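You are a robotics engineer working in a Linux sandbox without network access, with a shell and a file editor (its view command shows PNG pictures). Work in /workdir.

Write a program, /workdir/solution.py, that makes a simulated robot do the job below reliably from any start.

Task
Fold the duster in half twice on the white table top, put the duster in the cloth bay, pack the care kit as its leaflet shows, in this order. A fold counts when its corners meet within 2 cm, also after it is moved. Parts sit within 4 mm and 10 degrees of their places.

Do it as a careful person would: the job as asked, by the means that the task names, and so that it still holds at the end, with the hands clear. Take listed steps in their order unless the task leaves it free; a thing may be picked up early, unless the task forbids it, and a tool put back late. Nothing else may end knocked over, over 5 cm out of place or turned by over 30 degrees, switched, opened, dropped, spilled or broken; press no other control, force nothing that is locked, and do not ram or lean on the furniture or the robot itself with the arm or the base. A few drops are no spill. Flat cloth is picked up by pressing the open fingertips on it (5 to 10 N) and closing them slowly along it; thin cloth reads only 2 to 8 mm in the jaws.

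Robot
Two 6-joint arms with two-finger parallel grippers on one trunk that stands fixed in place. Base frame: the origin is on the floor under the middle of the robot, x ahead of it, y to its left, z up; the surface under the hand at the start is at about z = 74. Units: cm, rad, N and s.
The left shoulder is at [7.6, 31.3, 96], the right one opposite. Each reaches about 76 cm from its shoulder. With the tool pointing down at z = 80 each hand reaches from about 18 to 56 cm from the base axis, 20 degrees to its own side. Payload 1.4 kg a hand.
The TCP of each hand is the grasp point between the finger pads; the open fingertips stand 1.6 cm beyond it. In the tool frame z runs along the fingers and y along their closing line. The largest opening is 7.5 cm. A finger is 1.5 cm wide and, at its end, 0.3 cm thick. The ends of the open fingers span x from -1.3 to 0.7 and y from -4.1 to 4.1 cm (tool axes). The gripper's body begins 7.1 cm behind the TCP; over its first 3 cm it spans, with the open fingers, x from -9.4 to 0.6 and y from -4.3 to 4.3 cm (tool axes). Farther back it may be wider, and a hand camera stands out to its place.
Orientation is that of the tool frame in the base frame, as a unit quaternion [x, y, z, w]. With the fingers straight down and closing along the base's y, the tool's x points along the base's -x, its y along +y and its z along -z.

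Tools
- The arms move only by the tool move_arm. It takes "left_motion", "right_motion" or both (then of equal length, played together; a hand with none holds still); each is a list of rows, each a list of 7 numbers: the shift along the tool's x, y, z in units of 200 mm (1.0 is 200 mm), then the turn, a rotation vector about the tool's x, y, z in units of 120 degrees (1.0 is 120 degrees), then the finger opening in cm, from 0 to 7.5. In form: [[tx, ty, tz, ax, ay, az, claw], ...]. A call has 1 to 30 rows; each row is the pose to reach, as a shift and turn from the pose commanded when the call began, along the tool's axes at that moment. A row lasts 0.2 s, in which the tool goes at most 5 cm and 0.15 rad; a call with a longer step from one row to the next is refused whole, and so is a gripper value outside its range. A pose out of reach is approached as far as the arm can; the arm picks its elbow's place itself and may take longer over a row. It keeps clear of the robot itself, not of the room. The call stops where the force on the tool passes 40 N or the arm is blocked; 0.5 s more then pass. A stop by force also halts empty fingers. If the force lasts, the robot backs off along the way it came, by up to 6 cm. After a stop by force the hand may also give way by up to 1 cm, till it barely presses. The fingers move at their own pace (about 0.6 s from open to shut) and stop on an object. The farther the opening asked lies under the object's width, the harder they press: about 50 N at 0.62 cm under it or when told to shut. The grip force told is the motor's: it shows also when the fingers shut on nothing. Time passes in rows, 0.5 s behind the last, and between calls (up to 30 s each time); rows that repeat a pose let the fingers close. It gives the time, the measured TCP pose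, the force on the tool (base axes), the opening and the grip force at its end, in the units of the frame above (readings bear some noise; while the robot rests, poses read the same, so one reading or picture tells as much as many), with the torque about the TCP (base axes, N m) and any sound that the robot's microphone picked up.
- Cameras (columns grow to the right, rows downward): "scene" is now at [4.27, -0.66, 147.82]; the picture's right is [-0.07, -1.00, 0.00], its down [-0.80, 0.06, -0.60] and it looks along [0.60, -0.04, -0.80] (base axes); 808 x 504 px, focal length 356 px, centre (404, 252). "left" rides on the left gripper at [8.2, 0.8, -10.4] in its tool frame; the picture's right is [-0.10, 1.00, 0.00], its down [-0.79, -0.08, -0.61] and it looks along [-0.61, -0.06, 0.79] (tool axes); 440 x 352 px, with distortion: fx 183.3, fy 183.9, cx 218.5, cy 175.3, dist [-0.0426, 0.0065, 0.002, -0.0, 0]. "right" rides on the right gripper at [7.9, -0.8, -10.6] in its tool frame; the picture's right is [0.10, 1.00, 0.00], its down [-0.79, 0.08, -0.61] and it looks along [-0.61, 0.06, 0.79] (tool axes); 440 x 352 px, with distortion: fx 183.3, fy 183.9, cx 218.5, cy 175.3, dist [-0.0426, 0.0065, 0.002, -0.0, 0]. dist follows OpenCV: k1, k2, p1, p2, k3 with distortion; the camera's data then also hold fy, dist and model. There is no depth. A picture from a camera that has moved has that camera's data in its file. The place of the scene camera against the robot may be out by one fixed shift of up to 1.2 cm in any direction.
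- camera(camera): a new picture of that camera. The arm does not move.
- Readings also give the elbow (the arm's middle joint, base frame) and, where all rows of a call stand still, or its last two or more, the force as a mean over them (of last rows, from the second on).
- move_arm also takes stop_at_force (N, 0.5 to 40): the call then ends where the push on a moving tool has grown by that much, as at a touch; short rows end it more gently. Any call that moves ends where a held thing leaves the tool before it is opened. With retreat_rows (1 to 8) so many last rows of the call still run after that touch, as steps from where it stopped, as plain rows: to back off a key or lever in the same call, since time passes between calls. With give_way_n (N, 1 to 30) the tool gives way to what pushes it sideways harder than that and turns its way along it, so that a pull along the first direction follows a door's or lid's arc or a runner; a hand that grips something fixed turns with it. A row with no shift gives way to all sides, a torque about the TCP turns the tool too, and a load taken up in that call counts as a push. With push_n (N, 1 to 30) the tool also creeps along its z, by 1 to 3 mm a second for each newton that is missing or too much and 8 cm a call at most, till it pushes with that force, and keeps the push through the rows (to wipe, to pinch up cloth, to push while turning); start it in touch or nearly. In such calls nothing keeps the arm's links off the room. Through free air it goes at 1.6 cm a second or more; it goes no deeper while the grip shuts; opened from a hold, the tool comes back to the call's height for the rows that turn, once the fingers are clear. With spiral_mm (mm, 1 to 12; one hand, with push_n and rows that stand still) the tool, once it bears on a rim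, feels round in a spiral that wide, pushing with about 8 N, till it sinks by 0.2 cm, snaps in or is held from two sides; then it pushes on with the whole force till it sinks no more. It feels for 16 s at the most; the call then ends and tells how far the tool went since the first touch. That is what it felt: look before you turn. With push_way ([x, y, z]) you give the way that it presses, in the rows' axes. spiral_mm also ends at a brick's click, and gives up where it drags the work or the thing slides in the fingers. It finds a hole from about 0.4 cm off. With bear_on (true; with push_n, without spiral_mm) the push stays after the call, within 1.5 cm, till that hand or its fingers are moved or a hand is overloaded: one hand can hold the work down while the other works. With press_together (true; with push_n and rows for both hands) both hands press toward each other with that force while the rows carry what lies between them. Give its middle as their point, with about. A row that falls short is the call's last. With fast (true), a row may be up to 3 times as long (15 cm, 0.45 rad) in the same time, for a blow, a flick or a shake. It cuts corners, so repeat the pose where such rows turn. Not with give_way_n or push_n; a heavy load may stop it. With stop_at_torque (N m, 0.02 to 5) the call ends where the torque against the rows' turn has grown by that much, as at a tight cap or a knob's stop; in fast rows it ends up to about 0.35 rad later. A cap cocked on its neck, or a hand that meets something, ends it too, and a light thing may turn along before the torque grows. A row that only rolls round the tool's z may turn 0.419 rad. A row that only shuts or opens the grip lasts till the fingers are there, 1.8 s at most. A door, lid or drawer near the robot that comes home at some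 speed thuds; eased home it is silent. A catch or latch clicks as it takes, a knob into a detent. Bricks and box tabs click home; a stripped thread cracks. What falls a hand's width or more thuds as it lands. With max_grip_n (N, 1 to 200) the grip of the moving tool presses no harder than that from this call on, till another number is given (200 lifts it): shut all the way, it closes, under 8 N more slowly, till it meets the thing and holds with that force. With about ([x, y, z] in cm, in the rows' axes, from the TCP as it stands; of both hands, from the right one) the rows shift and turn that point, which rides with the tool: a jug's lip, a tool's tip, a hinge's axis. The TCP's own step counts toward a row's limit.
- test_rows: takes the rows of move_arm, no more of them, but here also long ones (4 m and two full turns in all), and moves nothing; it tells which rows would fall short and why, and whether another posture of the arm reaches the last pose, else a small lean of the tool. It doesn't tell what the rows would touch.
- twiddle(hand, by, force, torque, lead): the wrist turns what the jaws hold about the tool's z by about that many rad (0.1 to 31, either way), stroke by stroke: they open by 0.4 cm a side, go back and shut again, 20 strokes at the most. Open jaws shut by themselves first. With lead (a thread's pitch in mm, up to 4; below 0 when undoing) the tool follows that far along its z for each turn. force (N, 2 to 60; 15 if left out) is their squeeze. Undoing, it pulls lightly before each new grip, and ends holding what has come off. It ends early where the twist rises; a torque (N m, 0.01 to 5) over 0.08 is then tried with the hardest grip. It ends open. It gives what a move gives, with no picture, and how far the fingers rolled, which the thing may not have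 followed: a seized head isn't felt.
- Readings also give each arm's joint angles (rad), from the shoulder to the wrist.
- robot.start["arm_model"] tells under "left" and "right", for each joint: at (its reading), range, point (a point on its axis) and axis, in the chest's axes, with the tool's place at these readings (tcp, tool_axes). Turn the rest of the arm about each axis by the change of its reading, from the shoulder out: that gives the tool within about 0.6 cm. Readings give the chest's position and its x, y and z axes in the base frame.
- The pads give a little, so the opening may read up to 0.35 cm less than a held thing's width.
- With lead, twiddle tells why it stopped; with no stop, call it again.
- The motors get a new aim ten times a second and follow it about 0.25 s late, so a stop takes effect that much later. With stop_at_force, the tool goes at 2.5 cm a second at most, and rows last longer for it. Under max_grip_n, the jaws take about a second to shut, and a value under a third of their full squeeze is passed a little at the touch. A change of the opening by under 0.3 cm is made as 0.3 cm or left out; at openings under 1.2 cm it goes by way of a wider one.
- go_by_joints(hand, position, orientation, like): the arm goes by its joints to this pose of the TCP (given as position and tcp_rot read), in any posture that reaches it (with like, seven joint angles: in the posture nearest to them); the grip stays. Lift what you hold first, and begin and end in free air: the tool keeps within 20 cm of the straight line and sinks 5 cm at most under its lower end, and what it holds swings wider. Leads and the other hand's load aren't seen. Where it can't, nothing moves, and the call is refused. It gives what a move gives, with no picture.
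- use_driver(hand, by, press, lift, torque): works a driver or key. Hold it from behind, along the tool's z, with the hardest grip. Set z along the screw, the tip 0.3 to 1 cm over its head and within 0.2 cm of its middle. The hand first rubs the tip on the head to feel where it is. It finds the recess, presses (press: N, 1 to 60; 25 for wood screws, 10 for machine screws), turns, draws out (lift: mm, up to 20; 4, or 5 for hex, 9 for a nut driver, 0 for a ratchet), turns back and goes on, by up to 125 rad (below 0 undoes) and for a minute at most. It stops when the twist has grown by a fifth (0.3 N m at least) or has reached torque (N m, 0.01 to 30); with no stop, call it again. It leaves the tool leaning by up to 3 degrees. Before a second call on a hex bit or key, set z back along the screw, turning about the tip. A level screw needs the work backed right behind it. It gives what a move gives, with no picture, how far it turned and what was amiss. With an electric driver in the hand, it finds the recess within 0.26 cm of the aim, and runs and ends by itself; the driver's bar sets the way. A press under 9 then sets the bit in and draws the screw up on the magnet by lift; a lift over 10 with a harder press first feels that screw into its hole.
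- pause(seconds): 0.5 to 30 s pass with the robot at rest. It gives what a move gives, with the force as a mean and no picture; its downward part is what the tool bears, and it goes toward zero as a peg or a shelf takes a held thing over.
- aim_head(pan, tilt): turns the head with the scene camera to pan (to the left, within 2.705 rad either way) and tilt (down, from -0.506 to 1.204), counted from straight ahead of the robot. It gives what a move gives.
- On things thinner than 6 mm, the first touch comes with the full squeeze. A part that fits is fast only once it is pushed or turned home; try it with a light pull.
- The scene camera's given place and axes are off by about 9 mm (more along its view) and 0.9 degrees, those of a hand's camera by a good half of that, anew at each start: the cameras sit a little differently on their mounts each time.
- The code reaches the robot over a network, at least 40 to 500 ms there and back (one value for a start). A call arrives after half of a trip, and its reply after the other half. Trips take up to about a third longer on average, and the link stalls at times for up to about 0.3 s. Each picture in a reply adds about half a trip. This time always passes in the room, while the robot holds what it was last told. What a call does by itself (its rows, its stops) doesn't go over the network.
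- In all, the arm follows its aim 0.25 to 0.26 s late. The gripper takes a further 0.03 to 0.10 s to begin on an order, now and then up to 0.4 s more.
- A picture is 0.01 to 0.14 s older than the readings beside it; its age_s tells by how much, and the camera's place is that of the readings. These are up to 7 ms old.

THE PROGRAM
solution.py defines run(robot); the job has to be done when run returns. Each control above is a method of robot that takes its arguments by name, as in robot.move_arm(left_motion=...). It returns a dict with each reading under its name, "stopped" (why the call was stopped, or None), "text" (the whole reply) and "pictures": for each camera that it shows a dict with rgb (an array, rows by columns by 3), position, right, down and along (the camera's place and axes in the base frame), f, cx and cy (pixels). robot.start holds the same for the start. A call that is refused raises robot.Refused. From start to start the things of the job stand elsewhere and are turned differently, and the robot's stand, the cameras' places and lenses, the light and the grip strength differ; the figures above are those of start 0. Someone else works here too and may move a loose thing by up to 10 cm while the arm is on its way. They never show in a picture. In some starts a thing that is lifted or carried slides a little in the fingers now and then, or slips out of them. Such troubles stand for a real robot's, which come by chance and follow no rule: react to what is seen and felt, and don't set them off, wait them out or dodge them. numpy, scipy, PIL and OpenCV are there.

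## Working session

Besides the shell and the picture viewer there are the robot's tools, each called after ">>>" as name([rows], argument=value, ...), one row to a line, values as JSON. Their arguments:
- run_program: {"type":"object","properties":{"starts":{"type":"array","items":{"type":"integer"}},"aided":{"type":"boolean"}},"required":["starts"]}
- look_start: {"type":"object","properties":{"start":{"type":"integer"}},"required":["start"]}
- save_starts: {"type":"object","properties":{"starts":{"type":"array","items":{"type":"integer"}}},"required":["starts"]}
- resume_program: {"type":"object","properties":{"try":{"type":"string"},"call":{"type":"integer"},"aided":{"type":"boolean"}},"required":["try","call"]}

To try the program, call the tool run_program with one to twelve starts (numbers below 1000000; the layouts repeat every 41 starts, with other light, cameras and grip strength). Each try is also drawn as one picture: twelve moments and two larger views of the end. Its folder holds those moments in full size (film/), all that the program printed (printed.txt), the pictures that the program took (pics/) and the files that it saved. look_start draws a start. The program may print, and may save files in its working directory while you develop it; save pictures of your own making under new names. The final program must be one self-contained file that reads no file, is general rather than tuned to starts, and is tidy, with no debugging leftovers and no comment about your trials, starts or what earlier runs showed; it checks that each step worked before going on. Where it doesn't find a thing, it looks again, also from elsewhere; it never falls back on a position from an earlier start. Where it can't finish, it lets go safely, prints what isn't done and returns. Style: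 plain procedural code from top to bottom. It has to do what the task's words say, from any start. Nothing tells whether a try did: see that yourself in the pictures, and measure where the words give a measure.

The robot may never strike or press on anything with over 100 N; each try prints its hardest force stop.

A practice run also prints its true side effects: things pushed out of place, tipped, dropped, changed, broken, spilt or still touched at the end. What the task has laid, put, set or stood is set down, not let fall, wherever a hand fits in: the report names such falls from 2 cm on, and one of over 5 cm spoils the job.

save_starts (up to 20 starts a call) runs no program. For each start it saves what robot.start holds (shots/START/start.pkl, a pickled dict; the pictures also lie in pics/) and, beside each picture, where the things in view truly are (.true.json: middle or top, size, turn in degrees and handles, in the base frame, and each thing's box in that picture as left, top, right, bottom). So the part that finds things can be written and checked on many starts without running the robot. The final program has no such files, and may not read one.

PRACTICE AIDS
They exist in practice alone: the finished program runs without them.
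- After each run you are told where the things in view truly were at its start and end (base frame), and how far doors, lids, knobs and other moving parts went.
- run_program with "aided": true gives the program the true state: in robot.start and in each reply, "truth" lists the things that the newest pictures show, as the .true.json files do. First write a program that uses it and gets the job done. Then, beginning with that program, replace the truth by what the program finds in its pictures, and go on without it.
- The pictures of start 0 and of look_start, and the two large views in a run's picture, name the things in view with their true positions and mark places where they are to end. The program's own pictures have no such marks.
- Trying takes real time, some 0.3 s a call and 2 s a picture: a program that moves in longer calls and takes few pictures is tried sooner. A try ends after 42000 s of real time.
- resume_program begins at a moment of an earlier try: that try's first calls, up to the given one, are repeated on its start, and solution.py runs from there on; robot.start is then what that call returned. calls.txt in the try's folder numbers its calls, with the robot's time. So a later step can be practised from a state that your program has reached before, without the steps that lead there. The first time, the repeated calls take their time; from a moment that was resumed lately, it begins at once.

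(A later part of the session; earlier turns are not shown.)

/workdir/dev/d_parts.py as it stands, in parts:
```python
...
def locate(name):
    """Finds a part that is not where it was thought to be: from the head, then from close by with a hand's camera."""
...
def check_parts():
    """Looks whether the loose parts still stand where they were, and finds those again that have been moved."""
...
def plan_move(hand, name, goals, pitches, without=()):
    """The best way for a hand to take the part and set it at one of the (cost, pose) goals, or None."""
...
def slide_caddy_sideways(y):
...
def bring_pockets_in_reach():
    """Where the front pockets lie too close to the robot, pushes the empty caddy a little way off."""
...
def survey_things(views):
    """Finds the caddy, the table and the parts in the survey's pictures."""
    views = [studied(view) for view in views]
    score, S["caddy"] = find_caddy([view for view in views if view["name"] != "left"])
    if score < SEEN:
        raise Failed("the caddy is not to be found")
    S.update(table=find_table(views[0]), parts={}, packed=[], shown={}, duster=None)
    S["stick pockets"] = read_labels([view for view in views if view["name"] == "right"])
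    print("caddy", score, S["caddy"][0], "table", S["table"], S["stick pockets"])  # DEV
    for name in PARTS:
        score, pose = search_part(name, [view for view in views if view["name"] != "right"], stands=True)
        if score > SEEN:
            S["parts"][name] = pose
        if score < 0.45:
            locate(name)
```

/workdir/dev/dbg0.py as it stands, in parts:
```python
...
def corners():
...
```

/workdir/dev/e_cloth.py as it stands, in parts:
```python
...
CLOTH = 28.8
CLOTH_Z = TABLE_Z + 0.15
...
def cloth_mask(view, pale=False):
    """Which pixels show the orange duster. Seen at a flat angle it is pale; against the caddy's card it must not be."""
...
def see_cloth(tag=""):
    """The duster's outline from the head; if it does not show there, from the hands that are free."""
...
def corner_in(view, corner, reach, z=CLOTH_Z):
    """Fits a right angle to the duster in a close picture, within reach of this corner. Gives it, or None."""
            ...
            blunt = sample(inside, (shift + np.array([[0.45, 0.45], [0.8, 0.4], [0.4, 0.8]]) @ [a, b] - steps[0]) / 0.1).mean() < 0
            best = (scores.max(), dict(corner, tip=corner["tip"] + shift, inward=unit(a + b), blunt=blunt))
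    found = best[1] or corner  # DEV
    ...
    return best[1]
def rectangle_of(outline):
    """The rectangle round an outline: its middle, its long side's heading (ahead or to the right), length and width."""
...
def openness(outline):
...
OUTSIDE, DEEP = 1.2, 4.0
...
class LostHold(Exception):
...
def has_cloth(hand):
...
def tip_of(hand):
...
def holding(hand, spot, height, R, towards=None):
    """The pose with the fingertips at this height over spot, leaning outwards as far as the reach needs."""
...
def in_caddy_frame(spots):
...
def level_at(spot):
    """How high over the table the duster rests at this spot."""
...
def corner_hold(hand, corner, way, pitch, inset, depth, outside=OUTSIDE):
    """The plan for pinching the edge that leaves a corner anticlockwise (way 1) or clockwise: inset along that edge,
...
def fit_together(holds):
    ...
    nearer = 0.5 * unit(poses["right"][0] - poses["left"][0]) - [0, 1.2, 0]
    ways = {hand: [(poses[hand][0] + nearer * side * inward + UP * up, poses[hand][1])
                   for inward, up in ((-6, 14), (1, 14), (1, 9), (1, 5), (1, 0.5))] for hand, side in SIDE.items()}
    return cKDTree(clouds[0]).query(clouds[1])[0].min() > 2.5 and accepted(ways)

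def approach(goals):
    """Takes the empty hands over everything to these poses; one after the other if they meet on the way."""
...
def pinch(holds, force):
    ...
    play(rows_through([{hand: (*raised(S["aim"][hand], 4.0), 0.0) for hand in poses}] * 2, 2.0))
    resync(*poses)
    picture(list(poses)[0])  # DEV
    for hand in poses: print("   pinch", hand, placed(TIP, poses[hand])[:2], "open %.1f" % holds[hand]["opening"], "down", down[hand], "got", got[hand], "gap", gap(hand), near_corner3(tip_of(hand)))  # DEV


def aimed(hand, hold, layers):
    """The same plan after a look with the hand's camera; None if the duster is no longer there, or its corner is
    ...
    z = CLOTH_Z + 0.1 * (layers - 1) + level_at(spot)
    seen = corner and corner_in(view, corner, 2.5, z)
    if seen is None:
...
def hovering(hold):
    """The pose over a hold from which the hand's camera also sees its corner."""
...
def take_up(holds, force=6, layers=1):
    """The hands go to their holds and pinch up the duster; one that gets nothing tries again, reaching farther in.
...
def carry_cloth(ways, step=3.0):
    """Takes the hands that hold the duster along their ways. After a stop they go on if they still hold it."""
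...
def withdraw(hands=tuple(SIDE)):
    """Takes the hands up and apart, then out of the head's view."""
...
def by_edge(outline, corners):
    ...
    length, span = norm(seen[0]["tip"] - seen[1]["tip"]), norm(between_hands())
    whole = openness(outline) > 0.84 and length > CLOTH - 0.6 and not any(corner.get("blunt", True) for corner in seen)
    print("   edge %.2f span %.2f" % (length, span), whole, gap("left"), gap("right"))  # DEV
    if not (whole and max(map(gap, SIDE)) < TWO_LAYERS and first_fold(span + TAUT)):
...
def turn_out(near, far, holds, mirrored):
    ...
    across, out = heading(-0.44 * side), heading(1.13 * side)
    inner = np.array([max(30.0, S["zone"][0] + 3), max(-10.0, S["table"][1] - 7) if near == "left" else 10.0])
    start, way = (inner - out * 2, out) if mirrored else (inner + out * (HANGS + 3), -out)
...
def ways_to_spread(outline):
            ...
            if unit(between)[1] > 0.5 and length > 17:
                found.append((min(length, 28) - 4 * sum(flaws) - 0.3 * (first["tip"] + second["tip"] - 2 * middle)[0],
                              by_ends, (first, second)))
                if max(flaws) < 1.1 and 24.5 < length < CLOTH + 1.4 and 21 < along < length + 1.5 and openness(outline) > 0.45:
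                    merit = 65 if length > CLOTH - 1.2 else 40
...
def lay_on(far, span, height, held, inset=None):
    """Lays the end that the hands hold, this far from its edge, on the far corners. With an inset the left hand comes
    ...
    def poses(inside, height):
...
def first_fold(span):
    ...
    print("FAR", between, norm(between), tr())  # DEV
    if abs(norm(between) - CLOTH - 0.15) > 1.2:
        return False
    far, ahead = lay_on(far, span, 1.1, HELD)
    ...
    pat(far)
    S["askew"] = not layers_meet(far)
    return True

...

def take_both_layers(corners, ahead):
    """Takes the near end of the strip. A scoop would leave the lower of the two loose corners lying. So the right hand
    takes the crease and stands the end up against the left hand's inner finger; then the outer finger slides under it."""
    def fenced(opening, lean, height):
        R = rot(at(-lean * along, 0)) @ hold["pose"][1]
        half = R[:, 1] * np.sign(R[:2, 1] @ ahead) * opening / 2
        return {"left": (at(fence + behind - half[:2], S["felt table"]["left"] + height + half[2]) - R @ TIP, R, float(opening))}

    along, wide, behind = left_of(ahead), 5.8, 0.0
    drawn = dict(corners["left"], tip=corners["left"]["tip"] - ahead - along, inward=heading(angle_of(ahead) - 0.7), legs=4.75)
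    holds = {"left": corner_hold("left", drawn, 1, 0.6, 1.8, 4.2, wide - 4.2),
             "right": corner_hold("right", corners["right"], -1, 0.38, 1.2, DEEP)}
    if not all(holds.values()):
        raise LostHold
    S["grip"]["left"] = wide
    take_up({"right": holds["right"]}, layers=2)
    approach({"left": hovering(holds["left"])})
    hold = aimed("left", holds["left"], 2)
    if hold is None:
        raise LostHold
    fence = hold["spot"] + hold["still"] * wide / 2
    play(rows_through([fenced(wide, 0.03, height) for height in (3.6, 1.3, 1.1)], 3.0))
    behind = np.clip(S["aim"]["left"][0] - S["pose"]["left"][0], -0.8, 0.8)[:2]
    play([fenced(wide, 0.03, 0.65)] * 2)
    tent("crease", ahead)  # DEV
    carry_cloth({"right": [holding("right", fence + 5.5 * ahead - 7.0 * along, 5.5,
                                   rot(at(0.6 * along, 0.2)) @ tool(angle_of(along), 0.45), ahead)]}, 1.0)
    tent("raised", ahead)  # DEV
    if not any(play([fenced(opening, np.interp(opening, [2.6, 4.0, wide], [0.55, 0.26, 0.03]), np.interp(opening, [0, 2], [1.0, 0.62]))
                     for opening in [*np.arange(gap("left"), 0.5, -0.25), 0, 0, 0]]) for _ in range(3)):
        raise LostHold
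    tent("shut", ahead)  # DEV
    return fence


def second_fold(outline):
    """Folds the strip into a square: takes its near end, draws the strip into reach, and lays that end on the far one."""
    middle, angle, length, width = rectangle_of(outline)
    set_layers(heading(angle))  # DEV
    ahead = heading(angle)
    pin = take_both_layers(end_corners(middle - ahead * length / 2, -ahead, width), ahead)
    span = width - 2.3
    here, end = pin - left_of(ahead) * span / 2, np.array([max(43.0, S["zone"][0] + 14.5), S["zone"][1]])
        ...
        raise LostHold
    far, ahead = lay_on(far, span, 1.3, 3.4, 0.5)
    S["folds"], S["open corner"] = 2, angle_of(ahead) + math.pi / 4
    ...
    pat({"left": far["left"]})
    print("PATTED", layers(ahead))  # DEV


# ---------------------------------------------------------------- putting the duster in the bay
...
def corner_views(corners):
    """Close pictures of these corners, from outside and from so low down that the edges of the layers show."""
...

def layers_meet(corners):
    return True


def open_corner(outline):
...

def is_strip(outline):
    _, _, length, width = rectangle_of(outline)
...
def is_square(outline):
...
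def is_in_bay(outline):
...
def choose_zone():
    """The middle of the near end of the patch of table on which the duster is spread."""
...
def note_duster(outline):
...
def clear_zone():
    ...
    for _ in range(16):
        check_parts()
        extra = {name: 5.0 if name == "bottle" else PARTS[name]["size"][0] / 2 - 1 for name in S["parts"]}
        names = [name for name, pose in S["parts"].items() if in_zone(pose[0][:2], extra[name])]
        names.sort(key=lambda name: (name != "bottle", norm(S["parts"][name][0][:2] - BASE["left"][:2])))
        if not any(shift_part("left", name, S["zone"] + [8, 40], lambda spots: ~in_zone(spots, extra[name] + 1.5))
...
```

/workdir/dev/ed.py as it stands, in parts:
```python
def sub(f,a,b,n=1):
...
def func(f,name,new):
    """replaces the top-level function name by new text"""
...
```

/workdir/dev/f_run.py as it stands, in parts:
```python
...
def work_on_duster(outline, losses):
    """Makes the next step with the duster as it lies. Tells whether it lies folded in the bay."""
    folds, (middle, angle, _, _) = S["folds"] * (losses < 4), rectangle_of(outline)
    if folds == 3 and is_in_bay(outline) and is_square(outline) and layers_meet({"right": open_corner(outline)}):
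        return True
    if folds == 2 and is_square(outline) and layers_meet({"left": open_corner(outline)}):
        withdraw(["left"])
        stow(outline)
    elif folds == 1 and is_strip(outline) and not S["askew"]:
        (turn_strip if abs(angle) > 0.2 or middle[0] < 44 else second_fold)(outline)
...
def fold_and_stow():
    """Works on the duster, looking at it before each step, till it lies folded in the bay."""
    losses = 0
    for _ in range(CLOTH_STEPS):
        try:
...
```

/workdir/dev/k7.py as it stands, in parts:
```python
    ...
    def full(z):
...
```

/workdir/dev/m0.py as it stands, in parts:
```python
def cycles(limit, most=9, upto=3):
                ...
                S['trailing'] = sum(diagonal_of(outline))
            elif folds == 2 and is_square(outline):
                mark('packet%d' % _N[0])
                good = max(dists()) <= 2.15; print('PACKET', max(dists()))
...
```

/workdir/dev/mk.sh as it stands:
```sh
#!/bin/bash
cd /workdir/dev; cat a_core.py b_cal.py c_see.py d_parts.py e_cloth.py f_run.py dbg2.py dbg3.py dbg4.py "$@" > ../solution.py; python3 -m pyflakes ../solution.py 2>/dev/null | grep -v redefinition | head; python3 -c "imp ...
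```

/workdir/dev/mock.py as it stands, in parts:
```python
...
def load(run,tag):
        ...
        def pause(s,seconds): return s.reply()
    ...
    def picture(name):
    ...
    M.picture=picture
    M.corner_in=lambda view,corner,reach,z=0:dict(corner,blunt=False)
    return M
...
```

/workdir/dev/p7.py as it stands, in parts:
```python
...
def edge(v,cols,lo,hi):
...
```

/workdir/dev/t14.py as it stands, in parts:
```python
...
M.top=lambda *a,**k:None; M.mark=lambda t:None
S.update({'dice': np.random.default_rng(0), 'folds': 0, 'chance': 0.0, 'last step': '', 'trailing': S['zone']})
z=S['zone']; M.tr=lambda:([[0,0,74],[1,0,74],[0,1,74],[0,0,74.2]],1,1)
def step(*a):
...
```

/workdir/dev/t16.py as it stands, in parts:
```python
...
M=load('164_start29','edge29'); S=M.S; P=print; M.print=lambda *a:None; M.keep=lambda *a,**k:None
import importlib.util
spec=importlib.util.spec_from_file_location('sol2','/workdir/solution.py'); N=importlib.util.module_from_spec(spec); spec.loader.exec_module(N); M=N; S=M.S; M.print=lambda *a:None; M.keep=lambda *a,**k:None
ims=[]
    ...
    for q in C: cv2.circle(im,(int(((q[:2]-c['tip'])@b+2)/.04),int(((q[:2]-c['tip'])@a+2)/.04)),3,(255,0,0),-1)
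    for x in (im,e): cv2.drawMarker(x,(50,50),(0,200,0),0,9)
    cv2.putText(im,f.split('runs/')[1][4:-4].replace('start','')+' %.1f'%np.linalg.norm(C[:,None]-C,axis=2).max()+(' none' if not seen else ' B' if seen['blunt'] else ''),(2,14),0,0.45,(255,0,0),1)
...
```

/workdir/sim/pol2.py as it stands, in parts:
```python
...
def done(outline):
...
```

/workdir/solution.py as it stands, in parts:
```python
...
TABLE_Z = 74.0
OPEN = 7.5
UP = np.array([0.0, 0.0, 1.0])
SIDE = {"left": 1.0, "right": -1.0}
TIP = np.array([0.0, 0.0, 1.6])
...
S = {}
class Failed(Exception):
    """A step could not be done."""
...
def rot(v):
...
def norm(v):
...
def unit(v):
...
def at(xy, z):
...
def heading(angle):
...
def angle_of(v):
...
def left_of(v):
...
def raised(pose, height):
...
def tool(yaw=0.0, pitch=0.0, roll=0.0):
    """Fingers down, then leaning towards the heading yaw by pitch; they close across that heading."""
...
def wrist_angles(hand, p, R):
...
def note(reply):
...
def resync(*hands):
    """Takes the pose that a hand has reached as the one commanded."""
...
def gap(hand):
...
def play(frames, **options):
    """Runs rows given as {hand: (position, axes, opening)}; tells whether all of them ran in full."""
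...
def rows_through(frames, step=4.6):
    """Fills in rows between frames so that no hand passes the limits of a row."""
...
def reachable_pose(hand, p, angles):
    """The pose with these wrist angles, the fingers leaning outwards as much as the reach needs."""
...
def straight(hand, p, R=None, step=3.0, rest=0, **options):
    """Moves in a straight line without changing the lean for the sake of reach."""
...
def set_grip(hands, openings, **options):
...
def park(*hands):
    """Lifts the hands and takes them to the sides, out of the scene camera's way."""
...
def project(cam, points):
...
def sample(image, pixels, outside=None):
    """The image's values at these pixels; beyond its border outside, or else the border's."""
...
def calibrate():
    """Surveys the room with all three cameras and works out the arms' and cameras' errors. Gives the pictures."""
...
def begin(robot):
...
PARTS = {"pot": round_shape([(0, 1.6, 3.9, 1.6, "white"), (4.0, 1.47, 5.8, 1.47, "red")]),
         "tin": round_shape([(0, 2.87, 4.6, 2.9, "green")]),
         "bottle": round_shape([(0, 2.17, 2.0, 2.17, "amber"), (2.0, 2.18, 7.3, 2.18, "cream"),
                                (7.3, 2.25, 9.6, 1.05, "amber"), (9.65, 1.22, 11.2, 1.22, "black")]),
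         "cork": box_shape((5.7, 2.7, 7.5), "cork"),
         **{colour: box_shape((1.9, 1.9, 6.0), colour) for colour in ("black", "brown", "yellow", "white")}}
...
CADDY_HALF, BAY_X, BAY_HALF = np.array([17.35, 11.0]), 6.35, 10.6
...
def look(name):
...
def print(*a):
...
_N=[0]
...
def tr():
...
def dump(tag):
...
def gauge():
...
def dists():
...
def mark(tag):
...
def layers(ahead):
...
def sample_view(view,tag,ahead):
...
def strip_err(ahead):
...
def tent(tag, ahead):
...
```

View /tmp/m.png

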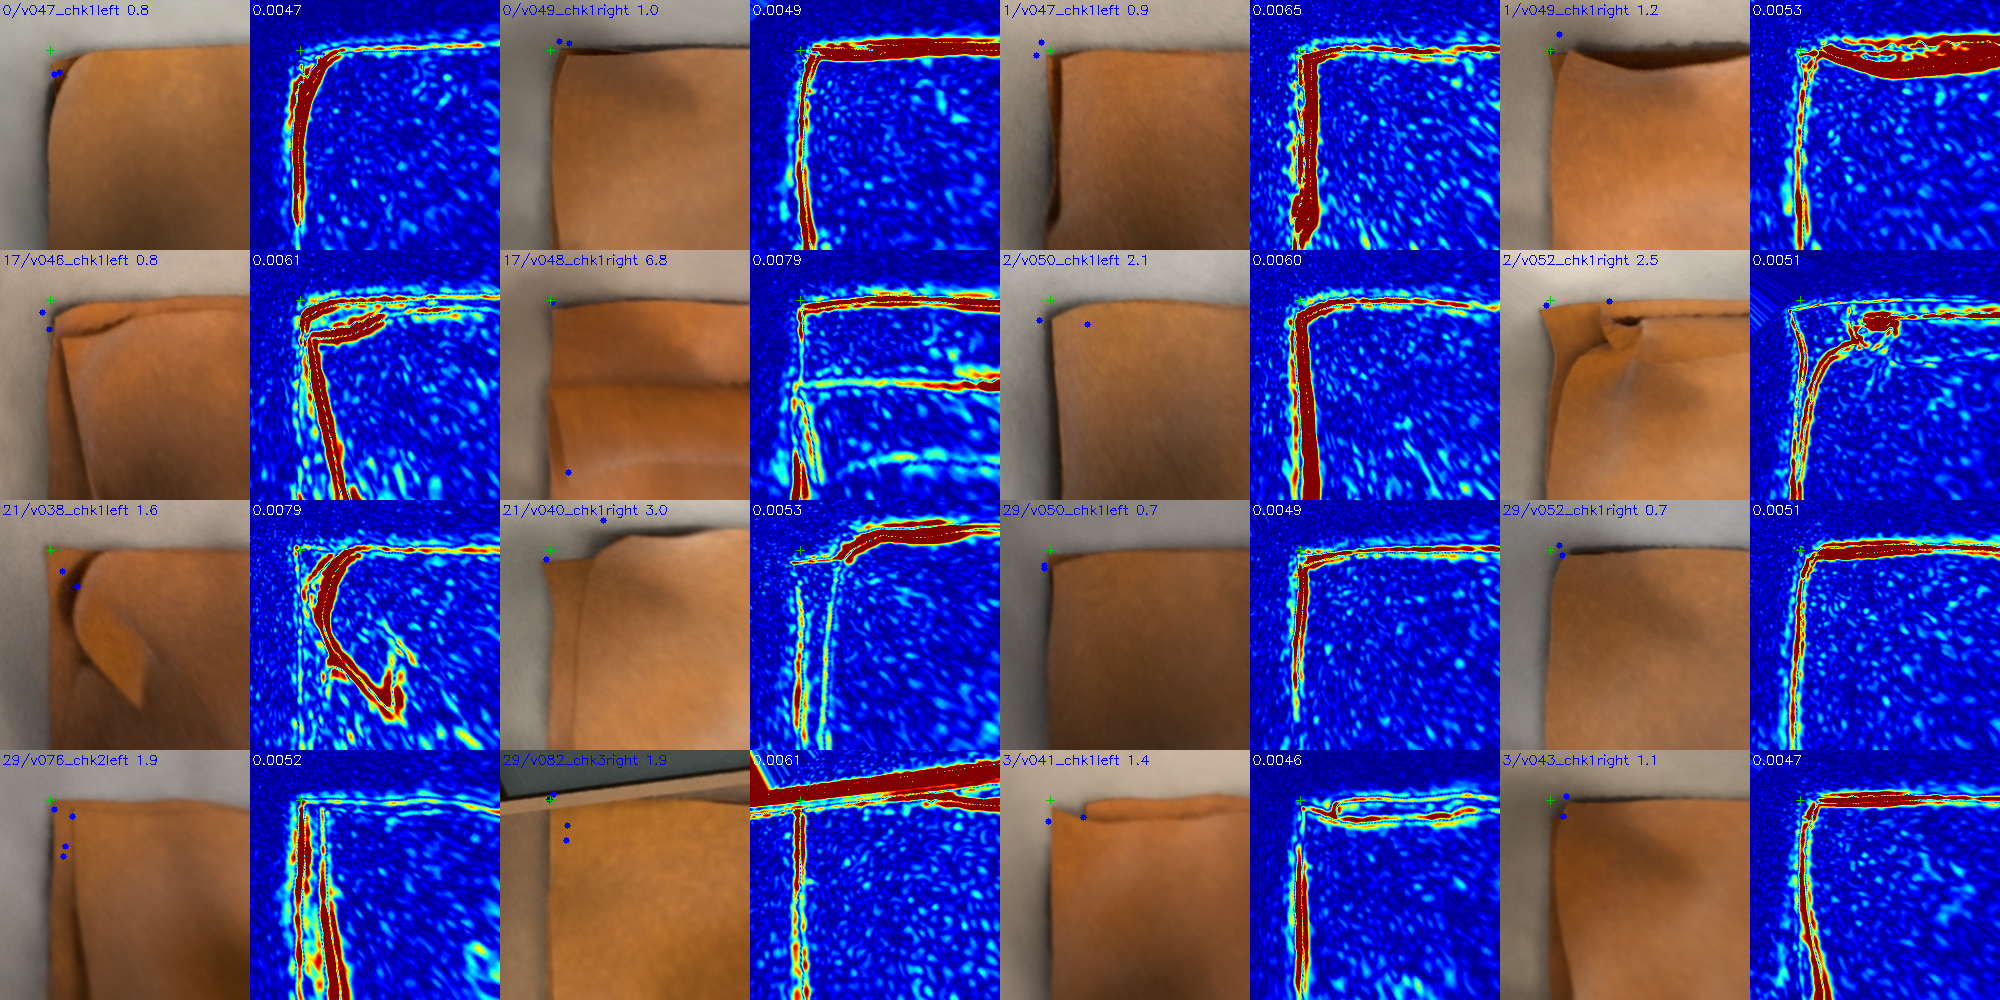

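```bash
cd /workdir/dev; cp e_cloth.py e_cloth_v15.py; cp f_run.py f_run_v15.py; cat > /tmp/e.py <<'E'
from ed import *
F='e_cloth.py'
sub(F,'''    ways = {hand: [(poses[hand][0] + nearer * side * inward + UP * up, poses[hand][1])
                   for inward, up in ((-6, 14), (1, 14), (1, 9), (1, 5), (1, 0.5))] for hand, side in SIDE.items()}
''','''    places = {hand: [poses[hand][0] + nearer * side * inward + UP * up
                     for inward, up in ((-6, 14), (1, 14), (1, 9), (1, 5), (1, 0.5))] for hand, side in SIDE.items()}
    ways = {hand: [(p, reachable_pose(hand, p, wrist_angles(hand, *poses[hand]))) for p in places[hand]] for hand in SIDE}
''')
sub(F,'max(30.0, S["zone"][0] + 3), max(-10.0','max(32.5, S["zone"][0] + 3), max(-10.0')
sub(F,'''                found.append((min(length, 28) - 4 * sum(flaws) - 0.3 * (first["tip"] + second["tip"] - 2 * middle)[0],
                              by_ends, (first, second)))
''','''                merit = min(length, 28) - 4 * sum(flaws) - 0.3 * (first["tip"] + second["tip"] - 2 * middle)[0]
                found.append((merit - 10 * (along > length + 8 and openness(outline) > 0.6), by_ends, (first, second)))
''')
sub(F,'inward=unit(a + b), blunt=blunt))','inward=unit(a + b), blunt=blunt, fit=scores.max()))')
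sub(F,'''    if abs(norm(between) - CLOTH - 0.15) > 1.2:
''','''    if abs(norm(between) - CLOTH - 0.3) > 1.3 or min(corner["fit"] for corner in far.values()) < 0.72:
''')
sub(F,'''    S["askew"] = not layers_meet(far)
''','''    S["askew"] = not layers_meet(far, 1.8, 1.9)
''')
sub(F,'''    whole = openness(outline) > 0.84 and length > CLOTH - 0.6 and not any(corner.get("blunt", True) for corner in seen)
''','''    whole = openness(outline) > 0.84 and length > CLOTH - 0.6 and not any(corner.get("blunt", True) for corner in seen)
''')
sub(F,'''    resync(*poses)
    picture(list(poses)[0])  # DEV
''','''    resync(*poses)
    if max(map(gap, poses)) > 0.5:
        set_grip(poses, [0.0] * 4)
    picture(list(poses)[0])  # DEV
''')
sub(F,'def aimed(hand, hold, layers):','def aimed(hand, hold, layers, reach=2.5):')
sub(F,'corner_in(view, corner, 2.5, z)','corner_in(view, corner, reach, z)')
func(F,'take_both_layers','''
def take_both_layers(corners, ahead):
    """Takes the near end of the strip. A scoop would leave the lower of the two loose corners lying. So the right hand
    takes the crease and stands the end up against the left hand's inner finger; then the outer finger slides under it."""
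    def fenced(opening, lean, height):
        R = rot(at(-lean * along, 0)) @ hold["pose"][1]
        half = R[:, 1] * np.sign(R[:2, 1] @ ahead) * opening / 2
        return at(fence + behind - half[:2], S["felt table"]["left"] + height + half[2]) - R @ TIP, R, float(opening)

    def standing_up(lean):
        forward, height = 0.72 * hem * heading(math.pi / 4 + 0.7 * lean)
        return holding("right", fence + forward * ahead - 0.6 * hem * along, height,
                       rot(at(0.6 * along, 0.2)) @ tool(angle_of(along), 0.45), ahead)

    along, wide, behind = left_of(ahead), 5.8, 0.0
    drawn = dict(corners["left"], tip=corners["left"]["tip"] - ahead - 2 * along, inward=heading(angle_of(ahead) - 0.7), legs=4.75)
    holds = {"left": corner_hold("left", drawn, 1, 0.6, 2.3, 4.2, wide - 4.2),
             "right": corner_hold("right", corners["right"], -1, 0.38, 1.2, DEEP)}
    if not all(holds.values()):
        raise LostHold
    S["grip"]["left"] = wide
    take_up({"right": holds["right"]}, layers=2)
    S["askew"] = True
    approach({"left": hovering(holds["left"])})
    hold = aimed("left", holds["left"], 2, 3.5)
    if hold is None:
        raise LostHold
    fence, hem = hold["spot"] + hold["still"] * wide / 2, np.clip(norm(hold["corner"]["tip"] - tip_of("right")[:2]) - 0.8, 10.5, 12.5)
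    sample_view(look("left"), "drawn", ahead); print("HEM", hem)  # DEV
    play(rows_through([{"left": fenced(wide, 0.03, height)} for height in (3.6, 1.3, 1.1)], 3.0))
    behind = np.clip(S["aim"]["left"][0] - S["pose"]["left"][0], -0.8, 0.8)[:2]
    play([{"left": fenced(wide, 0.03, 0.7)}] * 2)
    low = 0.7 + 0.06 * np.clip(S["last"]["left_ft_force"][2], 0, 9)
    tent("crease", ahead)  # DEV
    carry_cloth({"right": [standing_up(0.0)]}, 1.0)
    tent("raised", ahead)  # DEV
    for height in low + np.array([0, 0.3, 0.6]):
        openings = [*np.arange(gap("left"), 0.5, -0.25), 0, 0, 0]
        leans, rises = np.interp(openings, [2.6, 4.0, wide], [0.55, 0.26, 0.03]), np.interp(openings, [0, 2], [0.3, 0])
        if play([{"left": fenced(opening, lean, height + rise), "right": (*standing_up(lean), 0.0)}
                 for opening, lean, rise in zip(openings, leans, rises)]):
            break
    tent("shut", ahead)  # DEV
    if not has_cloth("left"):
        carry_cloth({"right": [raised(holds["right"]["pose"], up) for up in (5, 1.5)]}, 1.5)
        raise LostHold
    return fence
''')
sub(F,'span = width - 2.3','span = width - 1.4')
sub(F,'lay_on(far, span, 1.3, 3.4, 0.5)','lay_on(far, span, 1.3, 3.6, 1.5)')
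sub(F,'''    print("PATTED", layers(ahead))  # DEV
''','''    print("PATTED", layers(ahead))  # DEV
    S["askew"] = not layers_meet({"left": far["left"]}, 1.9, 1.8)
''')
sub(F,'''def layers_meet(corners):
    return True
''','''def top_corner(view, corner, z):
    """The corner of the top layer: the nearest point to the outline's corner that can be reached from well inside
    without crossing the dark line of an edge."""
    legs = np.array([heading(angle_of(corner["inward"]) + side * math.pi / 4) for side in (1, -1)])
    spots = corner["tip"] + np.dstack(np.meshgrid(*[np.arange(-2, 7.5, 0.05)] * 2)) @ legs
    pixels = project(view, np.dstack([spots, np.full(spots.shape[:2], z)]))
    light = np.log(np.float32(view["rgb"] @ [0.55, 0.35, 0.1]) + 6)
    contrast = sample(np.abs(cv2.GaussianBlur(light, (0, 0), 0.9) - cv2.GaussianBlur(light, (0, 0), 2.2)), pixels)
    marks = cv2.morphologyEx(np.uint8(contrast > max(0.027, 4 * np.median(contrast))), cv2.MORPH_CLOSE, np.ones((3, 3)))
    _, labels, sizes, _ = cv2.connectedComponentsWithStats(marks)
    lines = marks * (sizes[:, 2:4].max(1) > 24)[labels]
    smooth = cv2.erode(np.uint8(sample(cloth_mask(view, True), pixels, 0) > lines), np.ones((25, 25)))
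    labels = cv2.connectedComponents(smooth)[1]
    inner = labels[140:, 140:]
    if not inner.any():
        return spots[-1, -1]
    layer = spots[cv2.dilate(np.uint8(labels == np.bincount(inner[inner > 0]).argmax()), np.ones((35, 35))) > 0]
    return layer[np.linalg.norm(layer - corner["tip"], axis=1).argmin()]


def layers_meet(corners, short, over=math.inf):
    """Whether at these corners the top layer ends less than short from the outline's corner, and less than over
    from where the corner is given."""
    views, meet = corner_views(corners), True
    for hand, corner in corners.items():
        z = CLOTH_Z + 0.2 + level_at(corner["tip"] + 5 * corner["inward"])
        seen = corner_in(views[hand], dict(corner, legs=6.0), 3.0, z)
        tip = seen and top_corner(views[hand], seen, z)
        meet &= bool(seen and norm(tip - seen["tip"]) < short and norm(tip - corner["tip"]) < over)
        checked(hand, views[hand], corners, seen, tip)  # DEV
    meet = oracle(meet)  # DEV
    return meet
''')
F='f_run.py'
sub(F,'layers_meet({"right": open_corner(outline)})','layers_meet({"right": open_corner(outline)}, 2.0)')
sub(F,'''    if folds == 2 and is_square(outline) and layers_meet({"left": open_corner(outline)}):
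        withdraw(["left"])
''','''    if folds == 2 and is_square(outline):
''')
sub(F,'is_strip(outline) and not S["askew"]','is_strip(outline)')
sub(F,'S["folds"] * (losses < 4)','S["folds"] * (losses < 4 and not S["askew"])')
sub(F,'''    losses = 0
    for _ in''','''    S.update({"dice": np.random.default_rng(0), "folds": 0, "askew": False, "chance": 0.0, "last step": "", "trailing": S["zone"]})
    losses = 0
    for _ in''')
sub(F,'''                return
            losses = 0''','''                S["duster"] = None
                return
            losses = 0''')
open('/workdir/dev/f_run.py','a').write('''

def get_ready():
    """Finds everything and makes room for the work."""
    survey_things(calibrate())
    S["caddy's first y"] = S["caddy"][0][1]
    choose_zone()
    park(*SIDE)
    note_duster(see_cloth())
    bring_pockets_in_reach()
    park(*SIDE)


def put_caddy_back():
    slide_caddy_sideways(S["caddy's first y"])


def free_hands():
    """After a step that could not be finished: lowers what a hand still holds till it rests, lets go and withdraws."""
    note(S["robot"].pause(seconds=0.5))
    resync(*SIDE)
    for hand in SIDE:
        if S["grip"][hand] < 0.5 and gap(hand) > 0.07:
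            straight(hand, at(S["aim"][hand][0], TABLE_Z + 3), step=0.5, stop_at_force=6)
            set_grip([hand], [min(gap(hand) + 2, OPEN)] * 4)
            straight(hand, *raised(S["aim"][hand], 8.0))
    park(*SIDE)


def attempt(what, step, *arguments):
    """Makes a step of the job. If it fails, frees the hands and says so. Tells whether it is done."""
    try:
        step(*arguments)
        return True
    except (Failed, S["robot"].Refused) as reason:
        print(f"Not done: {what} ({reason}).")
        free_hands()
        return False


def run(robot):
    begin(robot)
    if not attempt("the whole job", get_ready):
        return
    attempt("making room for the duster", clear_zone)
    attempt("folding the duster and putting it in the cloth bay", fold_and_stow)
    for name in 2 * list(PARTS):
        if name not in S["packed"]:
            attempt(f"packing the part '{name}'", pack, name)
    attempt("putting the caddy back", put_caddy_back)
    park(*SIDE)
    print("In the cloth bay:", "the folded duster." if S["duster"] is None else "nothing.", "Packed:", ", ".join(S["packed"]))
''')
sub('d_parts.py','''        check_parts()
        plan = plan_move("right", name''','''        check_parts()
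        if name not in S["parts"]:
            locate(name)
        plan = plan_move("right", name''')
sub('d_parts.py','''        if score < 0.45:
            locate(name)''','''        if score < 0.45:
            attempt(f"finding the part '{name}'", locate, name)''')
E
PYTHONPATH=. python3 /tmp/e.py
cat > l2.py <<'E'

def lost():
    import traceback, sys
    print('LOST', gap('left'), gap('right'), [f.name for f in traceback.extract_tb(sys.exc_info()[2])][1:])

def each_round(outline):
    pickle.dump((outline, tr(), gauge()), open('o%03d.pkl' % _N[0], 'wb'))
    _, angle, _, _ = rectangle_of(outline)
    if S['last']['time'] > S.setdefault('limit', S['last']['time'] + LIMIT) + 300 * (S['folds'] > 0 and not S['askew']): raise Failed('time')
    if S['folds'] == 1 and abs(angle) <= 0.2: print('TURNED', strip_err(heading(angle + math.pi / 2))); mark('turned%d' % _N[0])
    if S['folds'] == 2: mark('packet%d' % _N[0]); print('PACKET')
    if S['folds'] == 3: mark('bay%d' % _N[0]); q = in_caddy_frame(outline) - [BAY_X, 0]; print('INBAY', is_in_bay(outline), q.min(0), q.max(0))

def checked(hand, view, corners, seen, tip):
    S['far'] = corners
    if S['folds'] == 1: S.pop('layers', None)
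    sample_view(view, 'chk%d%s' % (S['folds'], hand), heading(S.get('open corner', 0) - math.pi / 4))
    print('MEASURE', S['folds'], hand, seen and '%.1f %.1f' % (norm(tip - seen['tip']), norm(tip - corners[hand]['tip'])))

def oracle(meet):
    if S['folds'] == 1: print('FOLDED', strip_err(heading(0)), meet)
    print('VERDICT', S['folds'], meet, dists())
    return meet

LIMIT = 850
E
cat > build.py <<'E'
"""builds the final solution.py"""
import re,ast
s=''.join(open('/workdir/dev/%s.py'%f).read() for f in 'a_core b_cal c_see d_parts e_cloth f_run'.split())
s=''.join(l for l in s.splitlines(True) if not l.rstrip().endswith('# DEV'))
s=re.sub(r'see_cloth\((tag=)?"\w*"\)','see_cloth()',s)
tree=ast.parse(s)
for n in tree.body:
    for name in [n.name] if hasattr(n,'name') else [t.id for x in getattr(n,'targets',[]) for t in ast.walk(x) if isinstance(t,ast.Name)]:
        if len(re.findall(r'\b%s\b'%name,s))<2 and name!='run': print('unused',name)
open('/workdir/solution.py','w').write(s); print(len(s.splitlines()),'lines; longest',max(map(len,s.splitlines())))
E
python3 build.py; python3 -m pyflakes ../solution.py; ./mk.sh l2.py; sed -i 's/blunt=False/blunt=False,fit=.8/' mock.py; sed -i "s/'folds': 0, 'chance'/'askew': False, 'folds': 0, 'chance'/; s/^M.top=/M.layers_meet=lambda c,*a:M.corner_views(c) and True; M.top=/" t14.py; PYTHONPATH=.:$PYTHONPATH python3 t14.py 2>&1 | tail -30
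cat > /tmp/p.py <<'E'
from ed import *
sub('t16.py',"    for x in (im,e)","    tip=M.top_corner(view,c,z); cv2.drawMarker(im,(int(((tip-c['tip'])@b+2)/.04),int(((tip-c['tip'])@a+2)/.04)),(0,0,255),1,9); cv2.putText(e,'%.1f %.1f'%(M.norm(tip-c['tip']),M.norm(tip-corner['tip'])),(120,14),0,0.5,(255,255,255),1)\n    for x in (im,e)")
E
PYTHONPATH=. python3 /tmp/p.py; PYTHONPATH=.:$PYTHONPATH python3 t16.py '164*/v*chk*.pkl'
```

```text
2503 lines; longest 138
(1.5, 20, 10) False by_point 0 57
(0.8, 22, 22) False by_corner 0 28
(1.57, 29, 20) False by_edge 0 45
(1.57, 29, 28.8) False by_edge 1 57
(1.57, 29, 14.5) False by_edge 1 17
(0, 29, 14.5) False by_edge 2 82
(0, 14.6, 14.5) False by_edge 3 30
(0, 14.6, 14.5) True by_edge 3 3
(1.57, 29, 14.5) False by_edge 0 45
python3.13: No module named pyflakes
```

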